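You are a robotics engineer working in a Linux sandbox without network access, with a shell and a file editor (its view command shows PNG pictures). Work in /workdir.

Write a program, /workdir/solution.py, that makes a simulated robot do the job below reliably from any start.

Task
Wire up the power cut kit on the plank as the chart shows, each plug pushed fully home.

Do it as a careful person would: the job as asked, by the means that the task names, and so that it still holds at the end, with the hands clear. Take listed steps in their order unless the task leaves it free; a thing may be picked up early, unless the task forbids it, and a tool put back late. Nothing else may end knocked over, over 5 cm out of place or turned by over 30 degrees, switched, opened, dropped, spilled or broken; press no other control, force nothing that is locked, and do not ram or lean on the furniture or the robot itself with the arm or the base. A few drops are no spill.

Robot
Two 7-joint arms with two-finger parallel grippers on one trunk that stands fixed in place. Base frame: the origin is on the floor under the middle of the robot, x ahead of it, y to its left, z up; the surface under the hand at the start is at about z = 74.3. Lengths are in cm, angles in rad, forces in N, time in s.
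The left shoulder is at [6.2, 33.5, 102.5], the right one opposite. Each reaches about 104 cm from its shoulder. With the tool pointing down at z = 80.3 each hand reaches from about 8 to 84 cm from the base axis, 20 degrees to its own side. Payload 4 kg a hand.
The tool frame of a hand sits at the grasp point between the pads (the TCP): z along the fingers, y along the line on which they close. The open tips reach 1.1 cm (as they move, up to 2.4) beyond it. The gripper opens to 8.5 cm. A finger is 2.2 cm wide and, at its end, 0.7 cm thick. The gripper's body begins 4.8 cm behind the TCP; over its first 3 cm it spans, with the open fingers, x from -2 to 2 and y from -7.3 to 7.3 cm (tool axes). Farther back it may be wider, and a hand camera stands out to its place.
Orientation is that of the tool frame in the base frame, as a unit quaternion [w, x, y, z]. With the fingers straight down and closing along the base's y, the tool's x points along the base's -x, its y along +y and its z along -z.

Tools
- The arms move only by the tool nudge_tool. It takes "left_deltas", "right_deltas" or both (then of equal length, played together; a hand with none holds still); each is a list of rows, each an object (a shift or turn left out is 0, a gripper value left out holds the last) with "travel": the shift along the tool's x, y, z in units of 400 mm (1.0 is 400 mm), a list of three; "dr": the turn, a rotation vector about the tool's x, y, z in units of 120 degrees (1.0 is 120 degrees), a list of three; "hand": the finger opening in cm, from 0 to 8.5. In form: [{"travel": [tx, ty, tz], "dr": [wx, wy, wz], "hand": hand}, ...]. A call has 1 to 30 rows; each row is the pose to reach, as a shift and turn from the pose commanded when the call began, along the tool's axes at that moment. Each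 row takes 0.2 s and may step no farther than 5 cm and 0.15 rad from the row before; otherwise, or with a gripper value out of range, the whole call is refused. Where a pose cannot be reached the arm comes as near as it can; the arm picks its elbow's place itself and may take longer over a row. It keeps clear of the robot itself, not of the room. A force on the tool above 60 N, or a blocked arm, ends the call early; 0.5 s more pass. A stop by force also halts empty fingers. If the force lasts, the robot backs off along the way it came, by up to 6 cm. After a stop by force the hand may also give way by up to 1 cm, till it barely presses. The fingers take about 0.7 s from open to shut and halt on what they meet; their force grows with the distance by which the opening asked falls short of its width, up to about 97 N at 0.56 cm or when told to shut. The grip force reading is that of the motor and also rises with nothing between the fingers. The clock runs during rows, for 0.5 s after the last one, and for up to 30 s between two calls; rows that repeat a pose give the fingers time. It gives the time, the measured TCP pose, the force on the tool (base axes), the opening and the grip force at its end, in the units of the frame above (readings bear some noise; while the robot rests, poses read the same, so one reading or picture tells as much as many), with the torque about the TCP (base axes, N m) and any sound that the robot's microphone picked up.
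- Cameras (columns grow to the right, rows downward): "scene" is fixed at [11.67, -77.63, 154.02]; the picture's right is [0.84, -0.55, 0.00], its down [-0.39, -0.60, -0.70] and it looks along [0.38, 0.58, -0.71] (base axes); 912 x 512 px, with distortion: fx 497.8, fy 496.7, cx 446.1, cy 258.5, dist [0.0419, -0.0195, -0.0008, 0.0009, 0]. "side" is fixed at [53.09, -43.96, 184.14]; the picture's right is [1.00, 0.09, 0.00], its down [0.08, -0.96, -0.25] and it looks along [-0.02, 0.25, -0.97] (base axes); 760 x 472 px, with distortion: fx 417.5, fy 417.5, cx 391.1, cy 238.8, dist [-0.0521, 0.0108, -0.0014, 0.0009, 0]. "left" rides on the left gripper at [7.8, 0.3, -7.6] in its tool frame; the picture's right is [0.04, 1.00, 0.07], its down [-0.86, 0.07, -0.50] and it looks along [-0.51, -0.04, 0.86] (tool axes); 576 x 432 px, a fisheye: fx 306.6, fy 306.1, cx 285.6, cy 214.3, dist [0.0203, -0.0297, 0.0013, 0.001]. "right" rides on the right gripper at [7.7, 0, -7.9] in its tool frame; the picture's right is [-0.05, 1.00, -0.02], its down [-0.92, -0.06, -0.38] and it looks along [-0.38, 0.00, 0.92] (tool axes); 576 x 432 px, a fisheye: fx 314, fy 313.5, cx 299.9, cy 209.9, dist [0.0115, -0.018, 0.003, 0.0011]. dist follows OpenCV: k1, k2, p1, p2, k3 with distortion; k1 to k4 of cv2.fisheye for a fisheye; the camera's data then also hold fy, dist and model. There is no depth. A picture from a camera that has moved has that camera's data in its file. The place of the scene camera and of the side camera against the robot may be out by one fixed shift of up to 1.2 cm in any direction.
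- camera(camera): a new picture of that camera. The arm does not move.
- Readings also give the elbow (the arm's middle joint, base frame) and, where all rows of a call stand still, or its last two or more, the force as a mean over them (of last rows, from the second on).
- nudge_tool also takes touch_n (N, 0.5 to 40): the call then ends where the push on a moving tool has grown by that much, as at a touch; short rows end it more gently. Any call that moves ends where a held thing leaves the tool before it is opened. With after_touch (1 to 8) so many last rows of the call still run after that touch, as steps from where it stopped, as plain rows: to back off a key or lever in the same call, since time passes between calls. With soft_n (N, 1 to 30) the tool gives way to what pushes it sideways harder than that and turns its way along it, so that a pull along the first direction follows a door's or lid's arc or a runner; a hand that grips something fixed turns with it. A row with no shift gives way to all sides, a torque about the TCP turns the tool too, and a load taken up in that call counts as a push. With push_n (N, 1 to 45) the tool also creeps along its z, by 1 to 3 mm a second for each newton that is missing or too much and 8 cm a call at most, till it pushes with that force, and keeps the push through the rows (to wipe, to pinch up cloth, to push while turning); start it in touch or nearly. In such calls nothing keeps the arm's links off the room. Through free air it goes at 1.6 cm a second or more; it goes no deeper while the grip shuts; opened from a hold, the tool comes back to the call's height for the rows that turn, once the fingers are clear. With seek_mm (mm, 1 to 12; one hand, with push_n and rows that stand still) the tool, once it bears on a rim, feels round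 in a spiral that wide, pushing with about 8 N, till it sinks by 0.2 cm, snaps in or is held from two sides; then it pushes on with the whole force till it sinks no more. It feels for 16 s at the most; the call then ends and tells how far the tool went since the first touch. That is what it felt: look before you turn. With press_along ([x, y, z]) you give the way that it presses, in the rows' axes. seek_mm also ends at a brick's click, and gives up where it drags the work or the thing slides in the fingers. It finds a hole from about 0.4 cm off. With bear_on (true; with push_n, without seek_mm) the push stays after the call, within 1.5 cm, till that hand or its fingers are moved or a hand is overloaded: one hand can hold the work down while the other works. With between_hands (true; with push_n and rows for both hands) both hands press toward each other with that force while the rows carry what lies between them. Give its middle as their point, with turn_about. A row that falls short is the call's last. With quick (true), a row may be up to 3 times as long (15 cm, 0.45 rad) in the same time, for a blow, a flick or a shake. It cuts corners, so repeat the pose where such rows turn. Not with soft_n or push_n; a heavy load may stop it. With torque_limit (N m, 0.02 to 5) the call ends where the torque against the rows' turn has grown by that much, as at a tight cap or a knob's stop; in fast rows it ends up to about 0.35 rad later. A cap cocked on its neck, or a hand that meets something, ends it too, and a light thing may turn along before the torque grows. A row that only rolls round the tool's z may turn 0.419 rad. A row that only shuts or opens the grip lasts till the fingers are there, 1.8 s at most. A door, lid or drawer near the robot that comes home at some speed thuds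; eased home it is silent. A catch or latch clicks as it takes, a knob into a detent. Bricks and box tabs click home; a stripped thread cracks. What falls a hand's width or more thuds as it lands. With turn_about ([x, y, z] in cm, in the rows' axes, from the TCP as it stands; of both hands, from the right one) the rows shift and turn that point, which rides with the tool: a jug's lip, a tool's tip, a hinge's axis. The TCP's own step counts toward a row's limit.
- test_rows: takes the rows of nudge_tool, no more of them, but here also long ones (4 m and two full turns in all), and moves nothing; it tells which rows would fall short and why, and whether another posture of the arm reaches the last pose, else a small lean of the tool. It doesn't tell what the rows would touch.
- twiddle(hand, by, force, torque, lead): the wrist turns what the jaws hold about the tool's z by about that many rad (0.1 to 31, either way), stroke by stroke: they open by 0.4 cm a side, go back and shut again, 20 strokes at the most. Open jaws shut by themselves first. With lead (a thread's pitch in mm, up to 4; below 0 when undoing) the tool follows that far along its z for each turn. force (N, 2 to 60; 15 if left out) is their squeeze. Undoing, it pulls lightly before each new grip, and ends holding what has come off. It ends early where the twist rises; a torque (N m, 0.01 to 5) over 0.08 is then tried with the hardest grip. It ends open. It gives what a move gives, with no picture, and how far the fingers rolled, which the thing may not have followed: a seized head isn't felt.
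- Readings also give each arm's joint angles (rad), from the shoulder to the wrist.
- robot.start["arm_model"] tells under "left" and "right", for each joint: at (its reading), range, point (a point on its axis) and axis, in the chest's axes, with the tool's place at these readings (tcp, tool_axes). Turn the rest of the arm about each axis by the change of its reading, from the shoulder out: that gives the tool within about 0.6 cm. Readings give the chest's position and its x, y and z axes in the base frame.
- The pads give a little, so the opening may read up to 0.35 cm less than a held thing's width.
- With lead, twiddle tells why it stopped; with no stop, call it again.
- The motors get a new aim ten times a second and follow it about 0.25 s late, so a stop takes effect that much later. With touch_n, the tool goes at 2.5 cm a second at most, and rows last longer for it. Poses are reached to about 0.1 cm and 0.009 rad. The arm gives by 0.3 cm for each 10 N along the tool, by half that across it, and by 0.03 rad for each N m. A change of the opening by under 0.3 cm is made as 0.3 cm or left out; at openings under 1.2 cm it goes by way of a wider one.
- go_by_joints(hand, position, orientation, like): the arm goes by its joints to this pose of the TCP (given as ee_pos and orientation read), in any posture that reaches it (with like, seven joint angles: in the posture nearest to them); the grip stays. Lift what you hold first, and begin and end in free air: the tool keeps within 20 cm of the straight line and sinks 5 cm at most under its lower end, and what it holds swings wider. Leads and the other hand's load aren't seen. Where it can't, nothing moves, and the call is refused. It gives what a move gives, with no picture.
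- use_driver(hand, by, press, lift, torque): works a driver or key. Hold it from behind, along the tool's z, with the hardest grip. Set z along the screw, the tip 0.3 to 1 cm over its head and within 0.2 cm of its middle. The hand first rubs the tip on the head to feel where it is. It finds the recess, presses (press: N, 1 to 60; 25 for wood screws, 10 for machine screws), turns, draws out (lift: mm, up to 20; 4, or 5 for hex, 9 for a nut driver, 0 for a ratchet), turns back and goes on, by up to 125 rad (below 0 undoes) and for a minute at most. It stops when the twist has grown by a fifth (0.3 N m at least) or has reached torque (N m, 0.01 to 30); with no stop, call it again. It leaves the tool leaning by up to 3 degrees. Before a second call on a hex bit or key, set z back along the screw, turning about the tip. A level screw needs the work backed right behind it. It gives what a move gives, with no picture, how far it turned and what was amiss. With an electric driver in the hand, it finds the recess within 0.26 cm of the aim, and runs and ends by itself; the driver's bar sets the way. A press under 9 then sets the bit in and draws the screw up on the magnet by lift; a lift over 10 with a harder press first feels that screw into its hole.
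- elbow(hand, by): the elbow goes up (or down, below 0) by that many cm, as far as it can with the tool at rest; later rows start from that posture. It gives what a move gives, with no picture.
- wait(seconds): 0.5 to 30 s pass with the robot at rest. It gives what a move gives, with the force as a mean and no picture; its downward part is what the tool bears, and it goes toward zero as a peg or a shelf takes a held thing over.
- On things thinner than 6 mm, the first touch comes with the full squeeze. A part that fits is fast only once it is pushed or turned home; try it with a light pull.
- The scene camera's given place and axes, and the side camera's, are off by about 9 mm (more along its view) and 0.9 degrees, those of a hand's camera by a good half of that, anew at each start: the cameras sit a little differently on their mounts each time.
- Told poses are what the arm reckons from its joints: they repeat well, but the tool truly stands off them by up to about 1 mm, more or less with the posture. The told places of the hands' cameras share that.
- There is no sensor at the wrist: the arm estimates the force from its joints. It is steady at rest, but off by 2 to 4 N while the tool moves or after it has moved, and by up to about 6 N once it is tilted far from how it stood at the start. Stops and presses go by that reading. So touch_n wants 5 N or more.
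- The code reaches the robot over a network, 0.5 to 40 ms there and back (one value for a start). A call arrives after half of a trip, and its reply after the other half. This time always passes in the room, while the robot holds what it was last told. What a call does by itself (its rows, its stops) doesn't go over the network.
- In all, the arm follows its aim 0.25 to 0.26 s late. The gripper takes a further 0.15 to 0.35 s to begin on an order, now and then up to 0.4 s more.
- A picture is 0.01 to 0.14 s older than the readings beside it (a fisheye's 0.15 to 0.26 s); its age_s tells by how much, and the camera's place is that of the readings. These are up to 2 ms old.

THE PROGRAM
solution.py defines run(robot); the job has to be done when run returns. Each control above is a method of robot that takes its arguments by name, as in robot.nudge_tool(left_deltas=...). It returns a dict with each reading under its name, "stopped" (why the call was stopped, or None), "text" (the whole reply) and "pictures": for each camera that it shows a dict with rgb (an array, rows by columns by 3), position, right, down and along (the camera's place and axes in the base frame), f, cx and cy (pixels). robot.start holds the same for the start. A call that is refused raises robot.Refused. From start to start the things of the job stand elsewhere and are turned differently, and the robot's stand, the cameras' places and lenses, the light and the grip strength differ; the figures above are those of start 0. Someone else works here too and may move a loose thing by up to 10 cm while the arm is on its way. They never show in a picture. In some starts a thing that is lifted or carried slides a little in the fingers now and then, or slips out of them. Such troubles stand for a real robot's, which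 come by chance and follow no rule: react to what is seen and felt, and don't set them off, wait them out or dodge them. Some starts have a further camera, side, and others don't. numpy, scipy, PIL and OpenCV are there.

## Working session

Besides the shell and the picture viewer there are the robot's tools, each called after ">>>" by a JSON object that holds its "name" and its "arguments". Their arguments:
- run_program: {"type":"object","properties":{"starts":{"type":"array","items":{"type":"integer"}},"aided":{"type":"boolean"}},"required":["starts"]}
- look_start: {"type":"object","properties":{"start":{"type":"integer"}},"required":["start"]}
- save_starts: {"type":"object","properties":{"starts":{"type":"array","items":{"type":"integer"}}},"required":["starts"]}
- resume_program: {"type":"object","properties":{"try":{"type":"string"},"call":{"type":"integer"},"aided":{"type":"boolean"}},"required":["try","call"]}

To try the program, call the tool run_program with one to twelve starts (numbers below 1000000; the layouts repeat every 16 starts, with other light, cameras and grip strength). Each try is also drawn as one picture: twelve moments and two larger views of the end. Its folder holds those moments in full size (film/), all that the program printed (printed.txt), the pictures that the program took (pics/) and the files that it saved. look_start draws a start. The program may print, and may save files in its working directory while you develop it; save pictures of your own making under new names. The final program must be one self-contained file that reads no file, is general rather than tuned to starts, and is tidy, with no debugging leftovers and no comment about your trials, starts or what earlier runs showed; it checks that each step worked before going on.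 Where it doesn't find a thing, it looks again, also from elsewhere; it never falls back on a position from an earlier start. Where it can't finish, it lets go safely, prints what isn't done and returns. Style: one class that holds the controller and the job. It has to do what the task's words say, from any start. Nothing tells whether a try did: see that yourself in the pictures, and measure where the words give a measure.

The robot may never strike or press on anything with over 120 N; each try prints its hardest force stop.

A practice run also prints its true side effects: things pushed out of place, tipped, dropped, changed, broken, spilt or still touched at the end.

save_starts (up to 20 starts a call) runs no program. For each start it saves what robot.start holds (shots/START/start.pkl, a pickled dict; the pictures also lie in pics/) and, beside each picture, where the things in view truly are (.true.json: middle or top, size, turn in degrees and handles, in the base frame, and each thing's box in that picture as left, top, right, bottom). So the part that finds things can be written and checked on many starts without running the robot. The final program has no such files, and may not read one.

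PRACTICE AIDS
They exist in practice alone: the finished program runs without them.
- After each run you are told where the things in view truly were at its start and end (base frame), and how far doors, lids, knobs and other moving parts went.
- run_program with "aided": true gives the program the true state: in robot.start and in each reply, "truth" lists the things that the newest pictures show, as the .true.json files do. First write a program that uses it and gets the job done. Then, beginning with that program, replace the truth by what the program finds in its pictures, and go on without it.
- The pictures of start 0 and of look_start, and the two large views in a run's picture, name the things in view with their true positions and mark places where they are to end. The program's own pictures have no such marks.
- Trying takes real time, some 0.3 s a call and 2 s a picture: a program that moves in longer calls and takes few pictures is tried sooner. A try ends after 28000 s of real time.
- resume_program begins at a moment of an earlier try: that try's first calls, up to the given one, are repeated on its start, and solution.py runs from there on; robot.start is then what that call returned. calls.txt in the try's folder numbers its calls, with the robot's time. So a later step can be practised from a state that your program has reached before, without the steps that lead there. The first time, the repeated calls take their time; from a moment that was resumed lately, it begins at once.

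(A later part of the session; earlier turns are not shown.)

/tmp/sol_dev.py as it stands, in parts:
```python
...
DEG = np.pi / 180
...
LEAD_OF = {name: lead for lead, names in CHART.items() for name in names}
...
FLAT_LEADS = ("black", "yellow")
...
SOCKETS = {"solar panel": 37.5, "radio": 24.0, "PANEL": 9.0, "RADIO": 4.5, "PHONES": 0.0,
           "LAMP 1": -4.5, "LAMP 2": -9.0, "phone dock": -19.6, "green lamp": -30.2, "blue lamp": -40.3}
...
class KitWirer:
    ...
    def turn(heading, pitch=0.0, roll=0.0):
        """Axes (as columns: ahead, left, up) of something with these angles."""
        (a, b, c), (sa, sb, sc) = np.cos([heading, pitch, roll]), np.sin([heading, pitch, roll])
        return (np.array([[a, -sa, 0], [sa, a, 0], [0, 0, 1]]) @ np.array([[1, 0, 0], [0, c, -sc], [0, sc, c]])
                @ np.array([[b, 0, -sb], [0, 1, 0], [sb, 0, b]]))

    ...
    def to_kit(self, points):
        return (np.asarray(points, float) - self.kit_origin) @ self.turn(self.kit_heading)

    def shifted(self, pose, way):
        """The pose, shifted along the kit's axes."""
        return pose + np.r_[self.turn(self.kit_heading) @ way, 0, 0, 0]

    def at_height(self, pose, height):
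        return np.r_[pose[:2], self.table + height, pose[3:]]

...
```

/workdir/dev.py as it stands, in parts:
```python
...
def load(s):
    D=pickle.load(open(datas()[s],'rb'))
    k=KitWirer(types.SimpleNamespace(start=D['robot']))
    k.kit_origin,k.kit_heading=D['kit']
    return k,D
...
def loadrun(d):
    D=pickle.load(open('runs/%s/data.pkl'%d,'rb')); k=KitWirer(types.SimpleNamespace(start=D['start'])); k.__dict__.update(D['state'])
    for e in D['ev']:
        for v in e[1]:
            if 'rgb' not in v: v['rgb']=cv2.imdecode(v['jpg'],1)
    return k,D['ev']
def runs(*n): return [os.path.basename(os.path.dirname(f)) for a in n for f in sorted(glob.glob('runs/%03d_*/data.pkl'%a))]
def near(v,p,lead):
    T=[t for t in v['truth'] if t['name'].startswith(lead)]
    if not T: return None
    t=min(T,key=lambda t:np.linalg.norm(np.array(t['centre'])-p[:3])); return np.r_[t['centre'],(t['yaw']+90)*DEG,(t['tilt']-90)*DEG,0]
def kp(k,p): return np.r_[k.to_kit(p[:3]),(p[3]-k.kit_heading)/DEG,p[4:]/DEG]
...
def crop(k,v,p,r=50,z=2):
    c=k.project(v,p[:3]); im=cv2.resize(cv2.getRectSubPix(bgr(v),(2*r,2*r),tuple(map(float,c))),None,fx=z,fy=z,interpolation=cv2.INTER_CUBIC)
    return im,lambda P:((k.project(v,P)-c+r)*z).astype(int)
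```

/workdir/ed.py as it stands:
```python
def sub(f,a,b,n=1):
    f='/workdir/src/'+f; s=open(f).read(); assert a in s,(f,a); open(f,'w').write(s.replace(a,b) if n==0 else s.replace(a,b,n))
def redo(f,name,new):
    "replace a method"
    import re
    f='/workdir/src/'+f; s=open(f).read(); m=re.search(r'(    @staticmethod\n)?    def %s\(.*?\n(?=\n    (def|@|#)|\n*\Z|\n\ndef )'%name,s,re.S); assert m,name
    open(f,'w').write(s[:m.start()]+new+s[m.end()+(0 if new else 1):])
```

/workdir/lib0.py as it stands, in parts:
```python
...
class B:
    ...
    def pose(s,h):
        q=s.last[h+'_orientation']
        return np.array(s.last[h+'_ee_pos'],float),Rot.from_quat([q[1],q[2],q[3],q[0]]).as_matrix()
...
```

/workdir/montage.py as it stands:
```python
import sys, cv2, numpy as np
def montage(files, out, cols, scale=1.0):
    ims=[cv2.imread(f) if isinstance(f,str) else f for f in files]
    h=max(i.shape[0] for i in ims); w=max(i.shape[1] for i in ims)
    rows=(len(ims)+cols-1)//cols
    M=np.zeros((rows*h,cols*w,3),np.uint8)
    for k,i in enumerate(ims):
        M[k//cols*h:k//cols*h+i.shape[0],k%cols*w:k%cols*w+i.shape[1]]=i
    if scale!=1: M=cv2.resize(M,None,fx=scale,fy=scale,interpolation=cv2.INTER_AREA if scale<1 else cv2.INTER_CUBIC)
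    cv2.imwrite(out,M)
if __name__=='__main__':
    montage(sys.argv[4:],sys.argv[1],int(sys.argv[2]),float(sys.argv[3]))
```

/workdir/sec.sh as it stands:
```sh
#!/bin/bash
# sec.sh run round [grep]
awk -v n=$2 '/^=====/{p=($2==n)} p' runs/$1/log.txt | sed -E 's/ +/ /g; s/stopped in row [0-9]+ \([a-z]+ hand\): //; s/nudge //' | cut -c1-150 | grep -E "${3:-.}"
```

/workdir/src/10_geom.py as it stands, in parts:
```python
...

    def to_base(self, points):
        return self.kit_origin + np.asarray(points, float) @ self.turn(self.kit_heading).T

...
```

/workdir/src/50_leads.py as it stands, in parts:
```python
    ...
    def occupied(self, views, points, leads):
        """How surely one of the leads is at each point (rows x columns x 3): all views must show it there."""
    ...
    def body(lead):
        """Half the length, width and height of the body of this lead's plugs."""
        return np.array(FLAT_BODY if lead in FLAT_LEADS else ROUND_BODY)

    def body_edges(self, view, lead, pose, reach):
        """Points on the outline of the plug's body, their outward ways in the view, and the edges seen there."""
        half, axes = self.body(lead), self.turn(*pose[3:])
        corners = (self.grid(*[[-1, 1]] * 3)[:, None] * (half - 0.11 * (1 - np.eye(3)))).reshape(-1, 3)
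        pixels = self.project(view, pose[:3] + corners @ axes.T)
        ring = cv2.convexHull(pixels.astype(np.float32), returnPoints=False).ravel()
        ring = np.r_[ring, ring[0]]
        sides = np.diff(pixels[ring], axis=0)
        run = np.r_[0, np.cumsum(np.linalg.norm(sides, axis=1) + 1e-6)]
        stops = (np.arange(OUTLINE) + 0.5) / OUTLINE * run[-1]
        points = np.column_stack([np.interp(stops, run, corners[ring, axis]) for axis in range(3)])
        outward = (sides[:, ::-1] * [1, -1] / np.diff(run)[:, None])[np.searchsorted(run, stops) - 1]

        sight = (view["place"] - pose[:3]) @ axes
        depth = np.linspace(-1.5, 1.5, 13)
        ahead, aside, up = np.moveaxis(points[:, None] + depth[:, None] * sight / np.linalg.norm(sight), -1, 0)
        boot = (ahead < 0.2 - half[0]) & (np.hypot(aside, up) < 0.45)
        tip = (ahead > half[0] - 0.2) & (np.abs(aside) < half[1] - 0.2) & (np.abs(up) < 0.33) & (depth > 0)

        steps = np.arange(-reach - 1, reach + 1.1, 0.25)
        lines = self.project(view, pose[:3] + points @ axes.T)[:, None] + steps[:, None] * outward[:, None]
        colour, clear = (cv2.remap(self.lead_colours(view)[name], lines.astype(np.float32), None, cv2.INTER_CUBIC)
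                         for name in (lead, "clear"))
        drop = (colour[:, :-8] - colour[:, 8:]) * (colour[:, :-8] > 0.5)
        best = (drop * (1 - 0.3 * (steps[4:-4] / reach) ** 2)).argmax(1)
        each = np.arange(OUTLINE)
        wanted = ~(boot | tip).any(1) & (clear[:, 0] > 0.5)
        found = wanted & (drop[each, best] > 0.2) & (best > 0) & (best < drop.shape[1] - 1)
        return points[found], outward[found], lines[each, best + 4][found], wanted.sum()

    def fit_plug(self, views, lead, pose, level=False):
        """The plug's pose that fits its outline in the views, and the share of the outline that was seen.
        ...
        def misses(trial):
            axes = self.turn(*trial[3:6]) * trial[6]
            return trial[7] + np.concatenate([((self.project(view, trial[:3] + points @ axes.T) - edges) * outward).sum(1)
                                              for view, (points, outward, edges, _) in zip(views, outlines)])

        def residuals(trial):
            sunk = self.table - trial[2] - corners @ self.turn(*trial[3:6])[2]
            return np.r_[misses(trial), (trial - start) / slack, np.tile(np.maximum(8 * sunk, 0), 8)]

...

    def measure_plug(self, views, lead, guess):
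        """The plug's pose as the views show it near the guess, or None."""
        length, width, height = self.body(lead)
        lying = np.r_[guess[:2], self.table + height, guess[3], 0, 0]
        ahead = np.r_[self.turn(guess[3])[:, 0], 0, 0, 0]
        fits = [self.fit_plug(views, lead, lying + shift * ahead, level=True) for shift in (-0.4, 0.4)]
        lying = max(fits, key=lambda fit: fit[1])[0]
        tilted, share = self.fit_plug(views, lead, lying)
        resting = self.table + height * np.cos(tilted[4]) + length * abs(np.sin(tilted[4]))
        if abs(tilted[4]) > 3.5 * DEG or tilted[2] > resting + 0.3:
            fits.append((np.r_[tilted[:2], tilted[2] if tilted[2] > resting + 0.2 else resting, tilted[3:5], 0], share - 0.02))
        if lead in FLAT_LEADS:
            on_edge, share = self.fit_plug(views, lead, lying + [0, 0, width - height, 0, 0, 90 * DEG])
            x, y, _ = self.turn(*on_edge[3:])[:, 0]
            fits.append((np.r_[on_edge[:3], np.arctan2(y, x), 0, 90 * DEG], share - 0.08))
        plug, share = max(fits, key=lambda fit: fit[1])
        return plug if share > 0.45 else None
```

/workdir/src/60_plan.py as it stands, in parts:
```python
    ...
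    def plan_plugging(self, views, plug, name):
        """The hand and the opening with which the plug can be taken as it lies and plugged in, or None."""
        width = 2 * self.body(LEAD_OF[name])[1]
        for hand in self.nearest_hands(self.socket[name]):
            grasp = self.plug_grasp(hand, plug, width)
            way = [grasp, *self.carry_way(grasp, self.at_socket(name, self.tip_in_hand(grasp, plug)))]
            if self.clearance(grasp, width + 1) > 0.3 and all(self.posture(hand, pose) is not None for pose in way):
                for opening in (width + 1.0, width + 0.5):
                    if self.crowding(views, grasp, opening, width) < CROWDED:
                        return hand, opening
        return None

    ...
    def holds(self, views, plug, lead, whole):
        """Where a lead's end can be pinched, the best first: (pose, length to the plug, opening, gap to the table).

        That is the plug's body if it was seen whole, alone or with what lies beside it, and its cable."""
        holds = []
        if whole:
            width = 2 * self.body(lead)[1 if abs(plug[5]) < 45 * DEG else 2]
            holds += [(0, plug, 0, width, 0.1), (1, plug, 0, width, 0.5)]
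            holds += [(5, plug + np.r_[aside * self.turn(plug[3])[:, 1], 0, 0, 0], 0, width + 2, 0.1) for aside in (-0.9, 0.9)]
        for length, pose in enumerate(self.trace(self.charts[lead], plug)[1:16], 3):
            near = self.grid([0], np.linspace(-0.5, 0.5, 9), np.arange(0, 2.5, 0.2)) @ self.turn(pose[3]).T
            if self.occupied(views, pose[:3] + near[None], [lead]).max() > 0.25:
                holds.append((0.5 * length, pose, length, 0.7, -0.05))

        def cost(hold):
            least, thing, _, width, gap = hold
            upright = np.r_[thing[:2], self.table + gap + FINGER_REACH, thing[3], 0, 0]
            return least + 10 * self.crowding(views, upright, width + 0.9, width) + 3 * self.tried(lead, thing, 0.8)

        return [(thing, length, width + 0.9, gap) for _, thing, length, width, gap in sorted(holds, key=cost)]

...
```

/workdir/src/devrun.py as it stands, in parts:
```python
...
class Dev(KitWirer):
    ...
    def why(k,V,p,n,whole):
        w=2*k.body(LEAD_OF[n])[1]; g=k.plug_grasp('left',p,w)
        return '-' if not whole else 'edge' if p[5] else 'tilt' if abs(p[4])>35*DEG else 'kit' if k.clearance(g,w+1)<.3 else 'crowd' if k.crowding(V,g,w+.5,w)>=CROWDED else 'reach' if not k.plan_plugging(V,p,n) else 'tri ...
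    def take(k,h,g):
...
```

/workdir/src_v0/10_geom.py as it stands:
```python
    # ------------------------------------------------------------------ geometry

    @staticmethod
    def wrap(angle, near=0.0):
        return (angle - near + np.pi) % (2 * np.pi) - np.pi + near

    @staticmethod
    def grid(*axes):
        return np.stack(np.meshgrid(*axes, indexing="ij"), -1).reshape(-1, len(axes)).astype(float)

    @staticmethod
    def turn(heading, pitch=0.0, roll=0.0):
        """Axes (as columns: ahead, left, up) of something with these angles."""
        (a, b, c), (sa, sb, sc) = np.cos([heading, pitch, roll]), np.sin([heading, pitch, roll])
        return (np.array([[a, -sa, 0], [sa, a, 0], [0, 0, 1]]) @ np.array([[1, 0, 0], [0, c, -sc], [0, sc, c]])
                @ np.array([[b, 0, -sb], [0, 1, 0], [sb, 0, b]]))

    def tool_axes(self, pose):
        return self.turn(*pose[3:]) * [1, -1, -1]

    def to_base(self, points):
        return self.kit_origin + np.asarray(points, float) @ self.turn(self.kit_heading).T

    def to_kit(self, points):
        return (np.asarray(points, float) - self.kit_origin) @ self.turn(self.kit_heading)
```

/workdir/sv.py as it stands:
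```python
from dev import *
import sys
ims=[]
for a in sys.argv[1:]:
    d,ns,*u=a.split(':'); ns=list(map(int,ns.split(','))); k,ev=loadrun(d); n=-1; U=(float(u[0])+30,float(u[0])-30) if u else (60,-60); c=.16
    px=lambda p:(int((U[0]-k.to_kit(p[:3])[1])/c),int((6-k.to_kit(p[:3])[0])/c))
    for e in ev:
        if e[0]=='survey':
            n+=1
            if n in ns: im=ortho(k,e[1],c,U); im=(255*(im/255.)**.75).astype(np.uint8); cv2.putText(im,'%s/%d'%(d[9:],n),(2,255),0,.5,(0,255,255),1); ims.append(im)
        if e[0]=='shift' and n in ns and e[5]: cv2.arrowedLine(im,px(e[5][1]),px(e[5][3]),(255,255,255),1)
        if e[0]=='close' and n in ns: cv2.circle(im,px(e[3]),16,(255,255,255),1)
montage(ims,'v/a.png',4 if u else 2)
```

```bash
cd /workdir && ./sec.sh 014_start14 10; ./sec.sh 014_start14 11; python3 sv.py 014_start14:9,10,11,25
```

```text
===== 10 solar panel 1.22 [-8.4 33.95 0.6 0. 0. 0. ]
 r [-33.6 -53.89 33.98 -2.09 0.34 0.46] [2.3 2.6 0.5] 8.53 929.5 
 l [-14.61 39.16 11.19 0.22 11.7 -27.78] [3.7 0.2 0.1] 8.53 931.5 
 l [-14.53 33.59 10.98 -0.13 11.93 0.06] [ 1.8 -1.2 0. ] 8.53 934.3 
 l [-14.49 28.12 11. -0.27 11.71 27.66] [ 1.2 -2.1 0.2] 8.53 937.0 
 l [-30.88 41.02 34. -1.86 -0.23 -0.34] [ 3. -0.9 -0.6] 8.53 939.3 
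 go_by l [-30.85 41.01 34.02 -1.74 -0.11 0.23] [ 3.5 -1.3 -0.4] 8.53 943.4 
 l [-14.54 28.11 10.9 -0.24 11.84 27.66] [ 1.4 -1.9 -0.6] 8.53 945.6 
FIT 3 [-8.58 33.98 0.84 0.53 0. -0.01] true [-8.64 33.96 0.88 -0.74 0. 0. ]
 l [-9.9 33.94 6.97 0.73 30.27 -0.08] [ 3.5 -0.5 -0.4] 2.2 949.0 
FIT 4 [-8.65 33.93 0.6 -0.48 0. -0. ] true [-8.64 33.96 0.88 -0.74 0. 0. ]
 l [-9.99 33.98 4.23 -0.33 30.27 -0.03] [ 1.8 -2. -0.5] 2.2 952.1 
 l [-9.97 33.94 2.66 -0.33 30.27 -0.03] [ 1.6 -2.6 0.3] 2.2 953.6 
 l [-9.98 33.94 2.66 -0.33 30.27 -0.03] [ 1.7 -2.6 0.3] 1.71 954.9 
TAKE -0.06 1.71
 l [-11. 25.04 3.04 -0.33 30.27 -0.03] [ 2.4 0.2 -1. ] 1.71 964.5 
 l [-11. 25.03 3.17 -0.33 30.27 -0.03] [ 4.6 0.9 -0.6] 2.73 965.6 
 l [-13.01 25. 7.56 -0.33 30.27 -0.03] [ 3.9 -0.9 -1.1] 2.73 968.1 
 l [-13.02 25.02 11.03 -0.22 30.27 -0.06] [ 3.8 0.1 -0.7] 2.73 968.8 
 l [-18.6 11.66 26.78 -0.22 8.72 0.34] [ 2.4 -1.2 -0.2] 8.53 970.8 
 l [-18.64 35.66 26.71 0.2 9.06 -0.15] [ 2.6 -2.6 -0.3] 8.53 974.0 
 l [-30.89 41.03 34.03 -1.63 -0. -0.11] [ 2.8 -0.7 -0.8] 8.53 976.9 
 r [-18.8 -12.13 27.73 -0.12 8.61 0.22] [1.2 2.1 0.7] 8.53 980.4 
 r [-18.79 -35.95 27.54 -0.14 8.95 -0.01] [-0.5 1.1 0.4] 8.53 984.1 
===== 11 solar panel 1.09 [-9.75 24.95 0.6 -7.5 0. 0. ]
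 r [-33.58 -53.93 33.92 -1.97 0.23 -0.11] [0.3 2. 1.1] 8.53 988.8 
 l [-15.18 30.94 11.18 -7.64 11.87 -27.7 ] [1.5 0.5 1.1] 8.53 991.0 
 l [-15.92 25.39 10.99 -7.41 11.84 -0.22] [ 1.2 -1.4 1.2] 8.53 993.8 
 l [-16.53 19.95 10.95 -7.19 12.04 27.82] [ 2.4 -0.3 -1.3] 8.53 996.6 
FIT 3 [ -9.81 24.94 0.82 -11.28 -0.01 -0.01] true [ -9.92 24.99 0.88 -10.74 0. 0. ]
 l [-11.07 25.2 6.97 -11.2 29.98 0.16] [ 2.4 -1.5 -1.1] 2.23 1000.3 
FIT 4 [ -9.9 24.98 0.6 -11.81 -0. 0.02] true [ -9.92 24.99 0.88 -10.74 0. 0. ]
 l [-11.17 25.27 4.23 -11.56 29.87 0.13] [ 2.9 -1.2 -0.2] 2.23 1003.4 
 l [-11.18 25.25 2.67 -11.56 29.87 0.13] [ 3.7 -1.2 0.2] 2.23 1004.9 
 l [-11.18 25.23 2.69 -12.04 29.9 0.14] [ 2.4 -0.8 0.8] 1.77 1006.0 
TAKE -0.03 1.77
 l [-11.92 32.06 3.15 -12.04 29.9 0.14] [ 1.8 -0.9 -0.6] 1.77 1015.3 
 l [-11.93 32.05 3.15 -12.04 29.9 0.14] [ 1.7 -0.9 -0.5] 2.79 1016.5 
 l [-13.99 32.45 7.7 -12.04 29.9 0.14] [ 2.2 -1. 0.8] 2.79 1019.0 
 l [-13.91 32.47 11.09 -12.04 29.9 0.14] [ 2. -1.6 0.7] 2.79 1019.8 
 l [-18.66 11.69 26.86 0.09 9.06 -0.03] [ 1.5 -1.6 -1. ] 8.53 1021.7 
 l [-18.64 35.76 26.81 -0.02 8.72 -0.02] [ 1.3 -0.7 0. ] 8.53 1024.8 
 l [-30.86 41.02 34.04 -1.74 0.11 -0. ] [ 2.8 -1.8 0.5] 8.53 1027.8 
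 r [-18.72 -12.19 27.59 -0.24 8.83 0.11] [0.9 2.4 0.5] 8.53 1031.2 
 r [-18.8 -36.11 27.52 -0.13 8.83 0.1 ] [-0.4 2.6 0.7] 8.53 1034.2 
```

View /workdir/v/a.png

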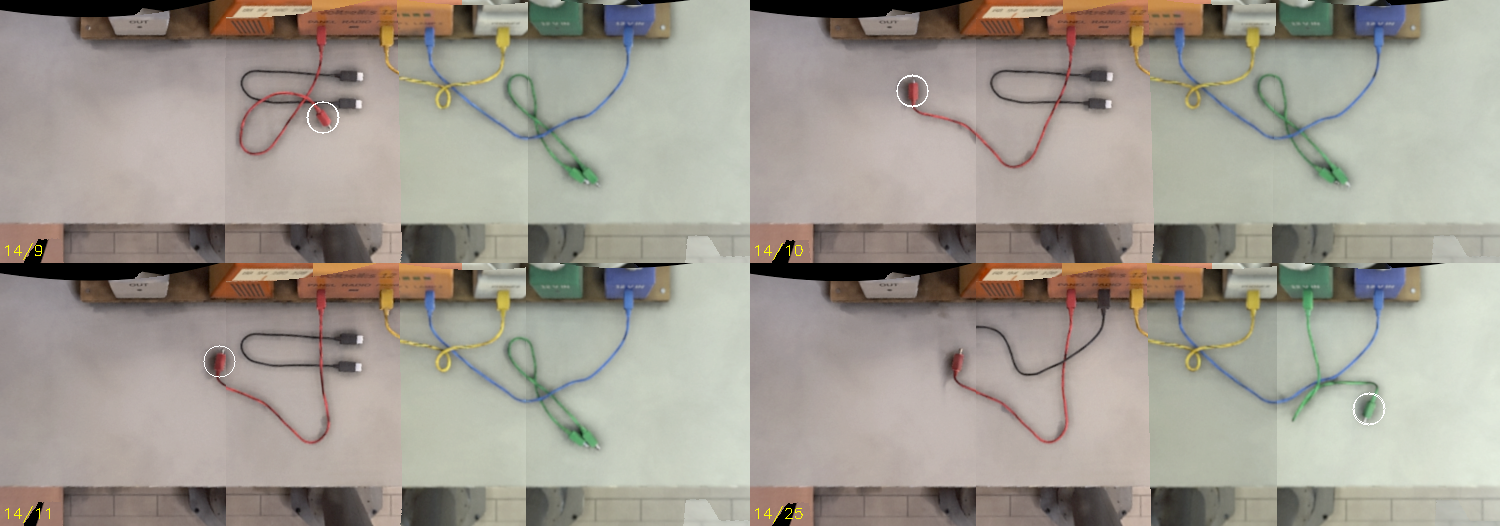

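```bash
cd /workdir && grep -h HELD runs/01[34]_*/log.txt | awk '{print}' | sed -E 's/ +/ /g' | python3 -c "
import sys,re,numpy as np
L=[l.strip() for l in sys.stdin]
for l in L:
    v=list(map(float,re.findall(r'-?\d+\.\d*(?:e-?\d+)?',l.split('tip err')[1])))
    if max(map(abs,v[:3]))>.2 or abs(v[3])>5 or abs(v[4]-3)>6: print(l)
print(len(L))
"; ./sec.sh 014_start8 2 'FIT|TAKE|HELD|ROCK'; ./sec.sh 014_start8 7 'FIT|TAKE|HELD|ROCK'
cat > t18.py <<'E'
from dev import *
import sys
ims=[]
for d in sys.argv[1:]:
    k,ev=loadrun(d)
    for e in ev:
        if e[0]=='held':
            v=e[1][0]; im,f=crop(k,v,k.socket[e[2]]-2.5*k.turn(k.kit_heading)[:,0],90,1.3); cv2.putText(im,e[2],(2,15),0,.5,(0,255,255),1); ims.append(im)
montage(ims,'v/a.png',6)
E
python3 t18.py 014_start8 014_start14
```

```text
HELD RADIO tip err [0.08 0. 0.31] [-0.23 4. ]
HELD phone dock tip err [-4.35 0.06 -0.36] [178.77 3. ]
HELD phone dock tip err [-4.47 0.03 -0.04] [180.77 4. ]
HELD RADIO tip err [0.58 0.04 0.46] [-0.23 12. ]
HELD solar panel tip err [-2.22 -2.24 -0.06] [-89.77 4. ]
HELD green lamp tip err [-4.46 0.05 -0.08] [179.23 3. ]
HELD LAMP 1 tip err [-4.39 -0.04 -0.1 ] [179.23 3. ]
HELD blue lamp tip err [-2.24 -2.18 0.03] [267.22 3. ]
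HELD RADIO tip err [ 0.11 -0.1 -0.53] [-0.96 3. ]
HELD blue lamp tip err [-0.22 -0.05 0.1 ] [1.04 7. ]
HELD green lamp tip err [ 0.12 0.02 -0.03] [179.76 5. ]
HELD blue lamp tip err [ 0. -0. 0.03] [179.26 3. ]
HELD solar panel tip err [0.01 0.15 0.21] [-40.74 15. ]
HELD LAMP 1 tip err [-0. -0.15 -0. ] [-4.74 12. ]
HELD radio tip err [ 0.04 0.1 -0.75] [ 0.64 -4. ]
HELD green lamp tip err [-0.02 -0.02 -0.22] [0.04 1. ]
HELD blue lamp tip err [-0.01 -0.04 0.05] [92.83 6. ]
HELD radio tip err [-0.02 -0.01 -0.04] [178.83 3. ]
HELD PHONES tip err [-0.32 -0.03 0.1 ] [ 0.09 10. ]
HELD radio tip err [0.09 0.06 0.03] [179.96 4. ]
HELD solar panel tip err [ 0.08 -0.01 -0.2 ] [180.35 -3. ]
HELD solar panel tip err [ 0.16 0.03 -0.03] [180.35 3. ]
124
FIT 3 [-13.67 7.08 0.6 86.67 -0. 0.02] true [-13.65 6.97 0.57 266.35 0. 0. ]
FIT 4 [-13.65 7.06 0.6 87.16 -0. 0.06] true [-13.65 6.97 0.57 266.35 0. 0. ]
TAKE -0.02 1.16
HELD solar panel tip err [ 0.08 -0.01 -0.2 ] [180.35 -3. ]
ROCK 18 [ 0.18 0.11 -0.36]
ROCK 18 [ 0.17 0.28 -0. ]
ROCK 18 [ 0.18 -0.01 0.59]
ROCK 18 [ 0.17 -0.05 -0.33]
FIT 3 [-9.72 37.08 0.6 27.17 0. -0.01] true [ -9.61 37.03 0.77 206.35 0. 0. ]
FIT 4 [-9.74 37.08 0.6 26.46 0. -0.02] true [ -9.61 37.03 0.77 206.35 0. 0. ]
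TAKE 0.06 1.71
```

View /workdir/v/a.png

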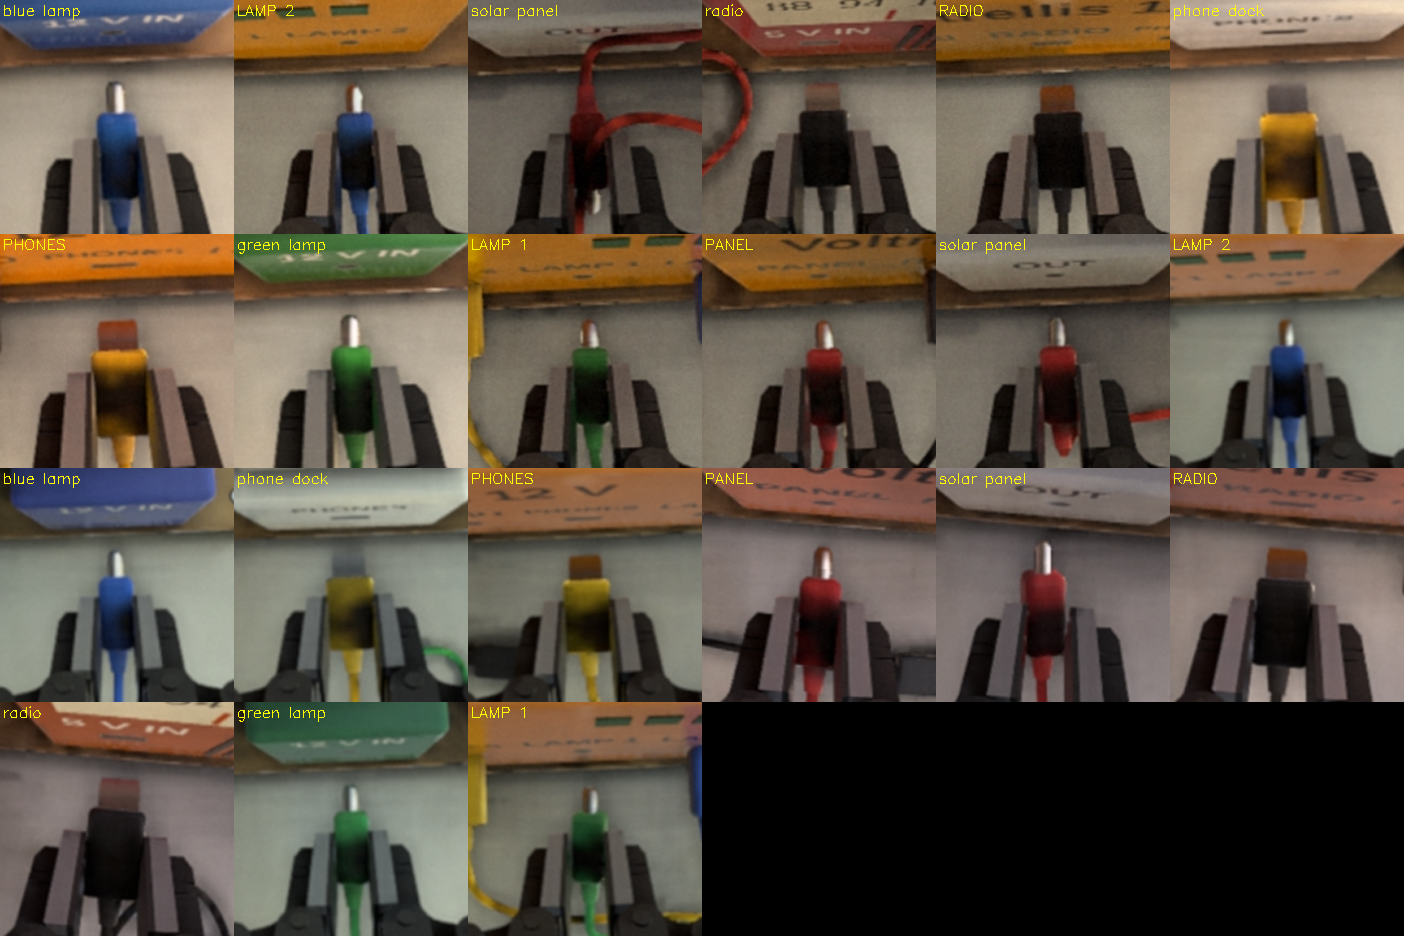

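```bash
cd /workdir && cat > e.py <<'E'
from ed import *
sub('10_geom.py','''    def to_base(self, points):''','''    def plug_axes(self, pose):
        return self.turn(*pose[3:5]) @ self.turn(0, 0, pose[5])

    def to_base(self, points):''')
sub('50_leads.py','half, axes = self.body(lead), self.turn(*pose[3:])','half, axes = self.body(lead), self.plug_axes(pose)')
sub('50_leads.py','axes = self.turn(*trial[3:6]) * trial[6]','axes = self.plug_axes(trial) * trial[6]')
sub('50_leads.py','corners @ self.turn(*trial[3:6])[2]','corners @ self.plug_axes(trial)[2]')
E
python3 e.py
cat > t19.py <<'E'
from dev import *
import sys
from multiprocessing import Pool
def job(d):
    k,ev=loadrun(d); R=[]
    for i,e in enumerate(ev):
        if e[0]!='close' or e[4] is None: continue
        V,lead,guess=e[1:4]; t=near(V[-1],guess,lead)
        if t is None: continue
        length,width,height=k.body(lead)
        lying=np.r_[guess[:2],k.table+height,guess[3],0,0]; ahead=np.r_[k.turn(guess[3])[:,0],0,0,0]
        F=[max([k.fit_plug(V,lead,lying+s*ahead,level=True) for s in (-.4,.4)],key=lambda f:f[1])]
        for roll in (0,45,90,-45) if lead in FLAT_LEADS else (0,45):
            r=roll*DEG; F.append(k.fit_plug(V,lead,F[0][0]+[0,0,height*np.cos(r)+width*abs(np.sin(r))-height,0,0,r]))
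        p=max(F,key=lambda f:f[1])[0]
        occ=k.occupied(V,p[:3]+np.outer([1,-1],np.linspace(1.6,2.8,5))[...,None]*k.plug_axes(p)[:,0],[lead])
        R.append((d,i,lead,len(V),kp(k,t),[(kp(k,f[0]),f[1]) for f in F],occ))
        for v in V: v.pop('leads',None)
    return R
with Pool(2) as P: R=sum(P.map(job,runs(12,13,14),1),[])
pickle.dump(R,open('/tmp/t19.pkl','wb')); print(len(R))
E
time python3 t19.py
```

```text
426
real	1m52.873s
user	3m27.047s
sys	0m2.465s
```

```bash
cd /workdir && cat > t20.py <<'E'
import pickle,numpy as np
np.set_printoptions(precision=2,suppress=True,linewidth=220)
R=pickle.load(open('/tmp/t19.pkl','rb'))
lev=[]
for d,i,lead,n,t,F,occ in R:
    h=.49 if lead in('black','yellow') else .6
    level=abs(t[2]-h)<.13 and abs(t[4])<4
    b=max(F[1:],key=lambda f:f[1])
    if level: lev.append((lead=='black',lead=='yellow',n,b[1]-F[0][1],b[0][2]-t[2],b[0][4],(b[0][5]+45)%90-45))
    if not level and n==(3 if t[2]>0 else 4):
        print(d[2:].replace('_start','/'),lead[:3],n,'T z%.2f p%3d'%(t[2],t[4]),'| %.2f h%3d'%(F[0][1],(F[0][0][3]-t[3]+90)%180-90),*['| %.2f z%.2f h%3d p%3d r%3d'%(s,p[2],(p[3]-t[3]+90)%180-90,p[4],p[5]) for p,s in F[1:]])
lev=np.array(lev)
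for nm,m in (('black',lev[:,0]>0),('yellow',lev[:,1]>0),('round',lev[:,:2].sum(1)==0)):
    for n in (3,4):
        print(nm,n,(m&(lev[:,2]==n)).sum(),np.percentile(lev[m&(lev[:,2]==n),3:],[0,5,50,95,100],axis=0).T.round(2).tolist())
print([ (d,lead,n,occ.mean(1).round(2).tolist()) for d,i,lead,n,t,F,occ in R if occ[0].mean()>occ[1].mean()-.25])
E
python3 t20.py
```

```text
3/0 yel 3 T z0.58 p -9 | 0.67 h -1 | 0.83 z0.58 h  0 p -7 r -6 | 0.83 z0.58 h  0 p -7 r -6 | 0.64 z0.56 h  0 p -8 r 87 | 0.83 z0.58 h  0 p -7 r -6
3/0 bla 3 T z0.48 p -5 | 0.79 h  1 | 0.80 z0.52 h  0 p -2 r  1 | 0.76 z0.51 h  0 p -4 r -3 | 0.65 z0.90 h  1 p  0 r 91 | 0.78 z0.53 h  0 p -3 r-48
3/0 bla 3 T z0.68 p  0 | 0.59 h-60 | 0.64 z0.69 h-61 p  0 r-17 | 0.61 z0.72 h-61 p  0 r 35 | 0.76 z0.71 h-61 p -1 r 87 | 0.67 z0.75 h-61 p  0 r-33
3/14 bla 3 T z0.47 p -4 | 0.76 h  0 | 0.77 z0.71 h  0 p -4 r-16 | 0.73 z0.51 h  0 p -4 r  2 | 0.64 z0.97 h -1 p  0 r 86 | 0.78 z0.76 h  0 p -2 r-20
3/2 gre 3 T z1.00 p-11 | 0.68 h  3 | 0.92 z0.93 h  2 p-10 r 12 | 0.78 z0.98 h  3 p -8 r 39
3/27 red 3 T z0.58 p -6 | 0.82 h  0 | 0.89 z0.65 h  0 p -5 r -2 | 0.71 z0.68 h  0 p -5 r 49
3/27 gre 3 T z0.68 p-10 | 0.77 h  0 | 0.84 z0.72 h  0 p -5 r -1 | 0.84 z0.78 h  0 p -6 r  8
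3/6 bla 3 T z1.07 p -8 | 0.40 h 33 | 0.38 z0.84 h 25 p  1 r -9 | 0.49 z0.98 h 30 p -8 r-31 | 0.58 z0.95 h 31 p -7 r 88 | 0.43 z1.03 h 26 p  3 r-72
3/6 bla 3 T z0.57 p -7 | 0.82 h  1 | 0.78 z0.63 h  0 p -7 r  0 | 0.85 z0.59 h  0 p -7 r  0 | 0.69 z0.95 h  0 p -4 r 94 | 0.82 z0.58 h  0 p-10 r-46
3/6 blu 3 T z0.77 p  0 | 0.62 h  0 | 0.90 z0.76 h  0 p -2 r 21 | 0.89 z0.81 h  0 p -1 r 38
4/0 blu 3 T z0.74 p -5 | 0.76 h  1 | 0.90 z0.76 h  1 p -6 r  7 | 0.79 z0.83 h  0 p -4 r 66
4/0 yel 3 T z0.54 p -5 | 0.70 h  0 | 0.74 z0.64 h  0 p -7 r  0 | 0.70 z0.79 h  0 p -2 r 37 | 0.59 z0.75 h -1 p -4 r 77 | 0.74 z0.64 h  0 p -7 r -1
4/0 yel 3 T z0.64 p-12 | 0.74 h  0 | 0.90 z0.70 h  0 p-11 r  3 | 0.75 z0.73 h  0 p -9 r 30 | 0.61 z0.78 h -1 p -5 r 77 | 0.89 z0.70 h  0 p-11 r  1
4/14 red 3 T z1.38 p-25 | 0.52 h-22 | 0.86 z1.29 h-26 p-29 r-25 | 0.93 z1.35 h-25 p-24 r 41
4/14 red 3 T z0.88 p  0 | 0.65 h  1 | 0.79 z0.84 h  0 p -1 r 20 | 0.92 z0.88 h  0 p  0 r 45
4/14 red 3 T z0.88 p  0 | 0.63 h  0 | 0.81 z0.80 h  0 p -2 r-19 | 0.90 z0.85 h  0 p -1 r 46
4/14 red 3 T z0.88 p  0 | 0.64 h  0 | 0.80 z0.75 h  0 p  0 r 20 | 0.91 z0.85 h  0 p  0 r 42
4/14 red 3 T z0.88 p  0 | 0.53 h  3 | 0.77 z0.78 h  1 p  0 r 20 | 0.91 z0.88 h  0 p  0 r 44
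4/14 red 3 T z0.88 p  0 | 0.68 h  0 | 0.83 z0.84 h  0 p -1 r-16 | 0.90 z0.86 h  0 p  0 r 42
4/14 red 3 T z0.88 p  0 | 0.67 h  0 | 0.81 z0.88 h  0 p  0 r-18 | 0.90 z0.90 h  0 p -1 r 45
4/14 red 3 T z0.88 p  0 | 0.62 h  1 | 0.82 z0.82 h  1 p -3 r 19 | 0.90 z0.87 h  0 p -1 r 43
4/14 red 3 T z0.88 p  0 | 0.52 h  0 | 0.78 z0.75 h  0 p -1 r 19 | 0.90 z0.83 h  0 p -1 r 43
4/14 bla 3 T z0.88 p-19 | 0.62 h  1 | 0.78 z0.89 h  0 p-19 r -2 | 0.81 z0.95 h  2 p-16 r 11 | 0.65 z1.05 h  1 p -7 r122 | 0.77 z0.90 h  0 p-19 r -3
4/14 red 3 T z0.88 p  0 | 0.60 h  0 | 0.87 z0.80 h  0 p  0 r 22 | 0.92 z0.84 h  0 p  0 r 37
4/14 gre 3 T z0.68 p -5 | 0.85 h  1 | 0.94 z0.75 h  0 p -5 r -6 | 0.93 z0.81 h  0 p -5 r 12
4/14 gre 3 T z0.88 p  0 | 0.69 h  0 | 0.70 z1.01 h -2 p -7 r -4 | 0.69 z1.01 h -1 p -3 r 17
4/27 blu 3 T z0.44 p  0 | 0.79 h  0 | 0.81 z0.54 h  0 p -1 r  0 | 0.64 z0.55 h  0 p -3 r 44
4/27 red 3 T z0.44 p  0 | 0.86 h  0 | 0.89 z0.53 h  0 p  0 r -3 | 0.70 z0.55 h  0 p -1 r 49
4/27 red 3 T z0.44 p  0 | 0.79 h  1 | 0.87 z0.51 h  1 p  0 r -6 | 0.72 z0.53 h  1 p  0 r 51
4/27 blu 3 T z0.44 p  0 | 0.71 h  0 | 0.72 z0.55 h  0 p  0 r  0 | 0.62 z0.57 h  0 p -1 r 47
4/27 blu 3 T z0.44 p  0 | 0.71 h  0 | 0.74 z0.59 h  0 p -1 r -5 | 0.73 z0.59 h  0 p -1 r 83
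4/27 gre 3 T z0.54 p -5 | 0.83 h  1 | 0.88 z0.61 h  0 p  0 r -5 | 0.88 z0.69 h  0 p -1 r 12
4/27 gre 3 T z0.44 p  0 | 0.84 h  0 | 0.86 z0.57 h  0 p  0 r  1 | 0.88 z0.58 h  0 p  0 r  6
4/27 blu 3 T z0.44 p  0 | 0.79 h  0 | 0.80 z0.54 h  0 p  0 r  1 | 0.73 z0.55 h  0 p -2 r 46
4/27 blu 3 T z0.44 p  0 | 0.82 h  0 | 0.88 z0.53 h  0 p -1 r  6 | 0.71 z0.56 h  0 p  0 r 42
4/27 yel 3 T z0.34 p  0 | 0.75 h  1 | 0.75 z0.41 h  1 p  0 r  0 | 0.76 z0.41 h  1 p  0 r  0 | 0.57 z0.79 h  0 p  0 r 58 | 0.76 z0.41 h  1 p  0 r  0
4/27 yel 3 T z0.34 p  0 | 0.80 h  0 | 0.81 z0.43 h  0 p  0 r -3 | 0.77 z0.44 h  0 p  0 r 31 | 0.68 z0.59 h  0 p  0 r 70 | 0.81 z0.43 h  0 p  0 r -3
4/27 yel 3 T z0.44 p -4 | 0.87 h  0 | 0.87 z0.47 h  0 p  0 r  0 | 0.87 z0.47 h  0 p  0 r  1 | 0.66 z0.86 h  1 p  0 r100 | 0.86 z0.49 h  0 p -1 r-44
4/27 bla 3 T z0.34 p  0 | 0.81 h  0 | 0.88 z0.55 h  0 p  1 r 11 | 0.88 z0.60 h  0 p  1 r 15 | 0.71 z0.81 h  0 p  0 r 93 | 0.87 z0.38 h  0 p  2 r-50
4/27 bla 3 T z0.34 p  0 | 0.58 h  1 | 0.60 z0.40 h  0 p  0 r -2 | 0.60 z0.40 h  0 p  0 r -2 | 0.55 z0.50 h -2 p  6 r 77 | 0.59 z0.40 h  0 p  0 r -2
4/27 bla 3 T z0.44 p -5 | 0.56 h  1 | 0.57 z0.48 h  1 p  0 r  0 | 0.57 z0.48 h  1 p  0 r  0 | 0.38 z0.84 h  0 p  0 r 87 | 0.57 z0.48 h  1 p  0 r  0
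4/27 bla 3 T z0.64 p-16 | 0.61 h  2 | 0.78 z0.85 h  0 p-15 r  3 | 0.79 z0.85 h  0 p-15 r  3 | 0.69 z0.95 h  1 p -1 r 81 | 0.74 z0.95 h  1 p -5 r-42
4/31 bla 3 T z0.78 p-12 | 0.70 h  0 | 0.76 z0.72 h  0 p-10 r -1 | 0.76 z0.72 h  0 p-10 r  1 | 0.58 z0.82 h  0 p -2 r 82 | 0.75 z0.73 h  0 p-10 r -2
4/6 bla 3 T z0.65 p  0 | 0.83 h  0 | 0.85 z0.67 h  0 p  0 r  6 | 0.85 z0.67 h  0 p  0 r  6 | 0.58 z0.76 h -1 p  0 r 83 | 0.82 z0.68 h  0 p -1 r -8
4/6 bla 3 T z0.75 p-11 | 0.59 h  0 | 0.70 z0.74 h  0 p-12 r  3 | 0.70 z0.75 h  0 p-12 r  3 | 0.39 z0.84 h  6 p  0 r 87 | 0.70 z0.73 h  0 p-12 r  0
4/8 red 3 T z0.77 p  0 | 0.54 h  0 | 0.80 z0.71 h  0 p  0 r-18 | 0.84 z0.80 h  0 p  0 r 47
4/8 red 3 T z0.77 p-14 | 0.72 h  0 | 0.87 z0.89 h  0 p-12 r  4 | 0.68 z0.93 h  0 p -9 r 44
black 3 25 [[0.0, 0.0, 0.03, 0.12, 0.14], [-0.19, -0.14, 0.01, 0.45, 0.54], [-1.66, -1.03, -0.04, 1.65, 2.32], [-43.68, -41.0, 3.27, 30.77, 34.5]]
black 4 11 [[0.0, 0.01, 0.05, 0.09, 0.11], [-0.14, -0.12, -0.0, 0.35, 0.44], [-2.63, -2.36, -0.17, 4.83, 6.67], [-39.83, -30.63, -0.99, 21.37, 28.86]]
yellow 3 27 [[-0.0, -0.0, 0.02, 0.07, 0.1], [-0.03, -0.01, 0.13, 0.38, 0.42], [-3.35, -2.3, -0.88, 0.81, 2.57], [-40.16, -36.38, 0.94, 15.39, 20.64]]
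yellow 4 13 [[-0.0, 0.0, 0.01, 0.04, 0.04], [0.05, 0.05, 0.13, 0.27, 0.34], [-6.5, -5.51, -1.56, 0.33, 1.27], [-40.2, -18.77, 0.51, 11.74, 22.32]]
round 3 82 [[-0.01, -0.0, 0.04, 0.11, 0.21], [-0.04, -0.01, 0.06, 0.2, 0.37], [-8.99, -3.5, -0.85, 0.06, 9.52], [-27.54, -9.78, -0.95, 18.51, 44.87]]
round 4 39 [[-0.03, -0.0, 0.02, 0.08, 0.14], [-0.06, -0.01, 0.06, 0.21, 0.29], [-5.91, -3.84, -1.12, -0.41, -0.26], [-20.11, -9.45, -4.22, 8.49, 17.29]]
[('013_start0', 'blue', 2, [0.0, 0.04]), ('013_start27', 'blue', 2, [0.0, 0.17]), ('013_start27', 'blue', 2, [0.22, 0.39]), ('014_start14', 'green', 3, [0.0, 0.21]), ('014_start14', 'green', 4, [0.0, 0.1]), ('014_start27', 'black', 3, [0.0, 0.07]), ('014_start27', 'black', 3, [0.0, 0.18]), ('014_start8', 'red', 3, [0.88, 0.0]), ('014_start8', 'red', 4, [0.88, 0.0]), ('014_start8', 'red', 3, [0.52, 0.0]), ('014_start8', 'red', 4, [0.53, 0.0])]
```

```bash
cd /workdir && cat > e.py <<'E'
from ed import *
redo('50_leads.py','measure_plug','''    def measure_plug(self, views, lead, guess):
        """The plug's pose as the views show it near the guess, or None. It may lie flat, tilted or on an edge."""
        lying = self.resting(lead, np.r_[guess[:4], 0, 0])
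        ahead = np.r_[self.turn(guess[3])[:, 0], 0, 0, 0]
        fits = [self.fit_plug(views, lead, lying + shift * ahead, level=True) for shift in (-0.4, 0.4)]
        lying = max(fits, key=lambda fit: fit[1])[0]

        tilted, share = self.fit_plug(views, lead, lying)
        tilted[5] = 0
        lift = tilted[2] - self.resting(lead, tilted)[2]
        if abs(tilted[4]) > 3.5 * DEG or lift > 0.3:
            fits.append((tilted if lift > 0.2 else self.resting(lead, tilted), share - 0.02))

        roll = (90 if lead in FLAT_LEADS else 45) * DEG
        on_edge, share = self.fit_plug(views, lead, self.resting(lead, np.r_[lying[:5], roll]))
        if abs(on_edge[5] - roll) < 25 * DEG:
            fits.append((np.r_[on_edge[:5], roll], share - 0.09))

        plug, share = max(fits, key=lambda fit: fit[1])
        beyond = np.outer([1, -1], np.linspace(1.6, 2.8, 5))[..., None] * self.plug_axes(plug)[:, 0]
        cable_ahead, cable_behind = self.occupied(views, plug[:3] + beyond, [lead]).mean(1)
        if cable_ahead > cable_behind + 0.2:
            plug[3:5] = plug[3] + np.pi, -plug[4]
        return plug if share > 0.45 else None
''')
sub('50_leads.py','''    def body_edges(self''','''    def width(self, lead, plug):
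        """The width of the plug's body as it lies."""
        return 2 * np.abs(self.turn(0, 0, plug[5])[1]) @ self.body(lead)

    def resting(self, lead, plug):
        """The plug's pose with its body down on the table."""
        return self.at_height(plug, np.abs(self.plug_axes(plug)[2]) @ self.body(lead))

    def body_edges(self''')
sub('60_plan.py','width = 2 * self.body(LEAD_OF[name])[1]','width = self.width(LEAD_OF[name], plug)')
sub('60_plan.py','width = 2 * self.body(lead)[1 if abs(plug[5]) < 45 * DEG else 2]','width = self.width(lead, plug)')
sub('devrun.py',"'edge' if p[5] else","'edge' if p[5]>1 else")
sub('devrun.py',"w=2*k.body(LEAD_OF[n])[1]","w=k.width(LEAD_OF[n],p)")
E
python3 e.py
cat > t21.py <<'E'
from dev import *
import sys
R=[];ims=[]
for d in runs(13,14):
    k,ev=loadrun(d)
    for i,e in enumerate(ev):
        if e[0]!='seat': continue
        v=e[1][0]; name=e[2]; lead=LEAD_OF[name]
        home=k.shifted(np.r_[k.socket[name],k.kit_heading,0,0],[-k.body(lead)[0],0,0])
        p,s=k.fit_plug([v],lead,k.shifted(home,[-.2,0,0])); g=(home-p)[:3]@k.turn(k.kit_heading)[:,0]
        final=ev[i-1][0]=='seat'
        R.append((name,final,g,s,k.to_kit(v['place'])[0],k.to_kit(v['place'])[2]))
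        if d in sys.argv[1:]: ims.append((final,crop(k,v,home,60,1.2)[0]))
for f in (False,True):
  for n in SOCKETS:
    A=np.array([r[2:] for r in R if r[0]==n and r[1]==f]); print(f,n,len(A),'gap',np.percentile(A[:,0],[0,50,100]),'share',np.percentile(A[:,1],[0,50,100]),A[:,2:].mean(0))
montage([i for f,i in ims],'v/a.png',10)
E
python3 t21.py 014_start8 014_start0 014_start27
```

```text
False solar panel 10 gap [-0.06  0.04  0.13] share [0.25 0.46 0.49] [-2.38 22.05]
False radio 12 gap [0.01 0.17 0.27] share [0.23 0.46 0.62] [-2.2  21.98]
False PANEL 12 gap [-0.05  0.05  0.13] share [0.32 0.43 0.53] [-2.32 22.12]
False RADIO 12 gap [-0.03  0.13  0.24] share [0.13 0.45 0.58] [-2.35 22.12]
False PHONES 13 gap [0.09 0.21 0.37] share [0.49 0.55 0.8 ] [-1.81 21.64]
False LAMP 1 13 gap [-0.18  0.03  0.14] share [0.25 0.39 0.51] [-2.17 22.01]
False LAMP 2 11 gap [-0.09  0.04  0.12] share [0.36 0.42 0.49] [-2.2  22.14]
False phone dock 13 gap [0.05 0.2  0.31] share [0.44 0.54 0.59] [-2.08 22.08]
False green lamp 12 gap [-0.06 -0.01  0.14] share [0.23 0.4  0.53] [-2.11 21.81]
False blue lamp 11 gap [0.01 0.05 0.12] share [0.23 0.46 0.78] [-1.93 21.78]
True solar panel 7 gap [-0.1   0.07  0.12] share [0.35 0.45 0.52] [-2.09 23.27]
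True radio 7 gap [0.03 0.12 0.21] share [0.12 0.49 0.55] [-2.05 23.25]
True PANEL 7 gap [-0.13  0.03  0.12] share [0.39 0.46 0.52] [-1.98 23.21]
True RADIO 7 gap [-0.01  0.1   0.17] share [0.31 0.48 0.52] [-2.06 23.2 ]
True PHONES 7 gap [0.07 0.16 0.32] share [0.46 0.51 0.62] [-1.96 22.84]
True LAMP 1 7 gap [-0.12 -0.02  0.1 ] share [0.33 0.45 0.52] [-1.97 22.83]
True LAMP 2 7 gap [-0.15  0.03  0.09] share [0.16 0.45 0.48] [-2.   23.03]
True phone dock 7 gap [0.07 0.18 0.22] share [0.45 0.52 0.55] [-1.94 22.77]
True green lamp 7 gap [-0.13 -0.04  0.08] share [0.18 0.41 0.51] [-1.95 22.74]
True blue lamp 7 gap [-0.04  0.    0.15] share [0.4  0.43 0.58] [-1.97 22.78]
```

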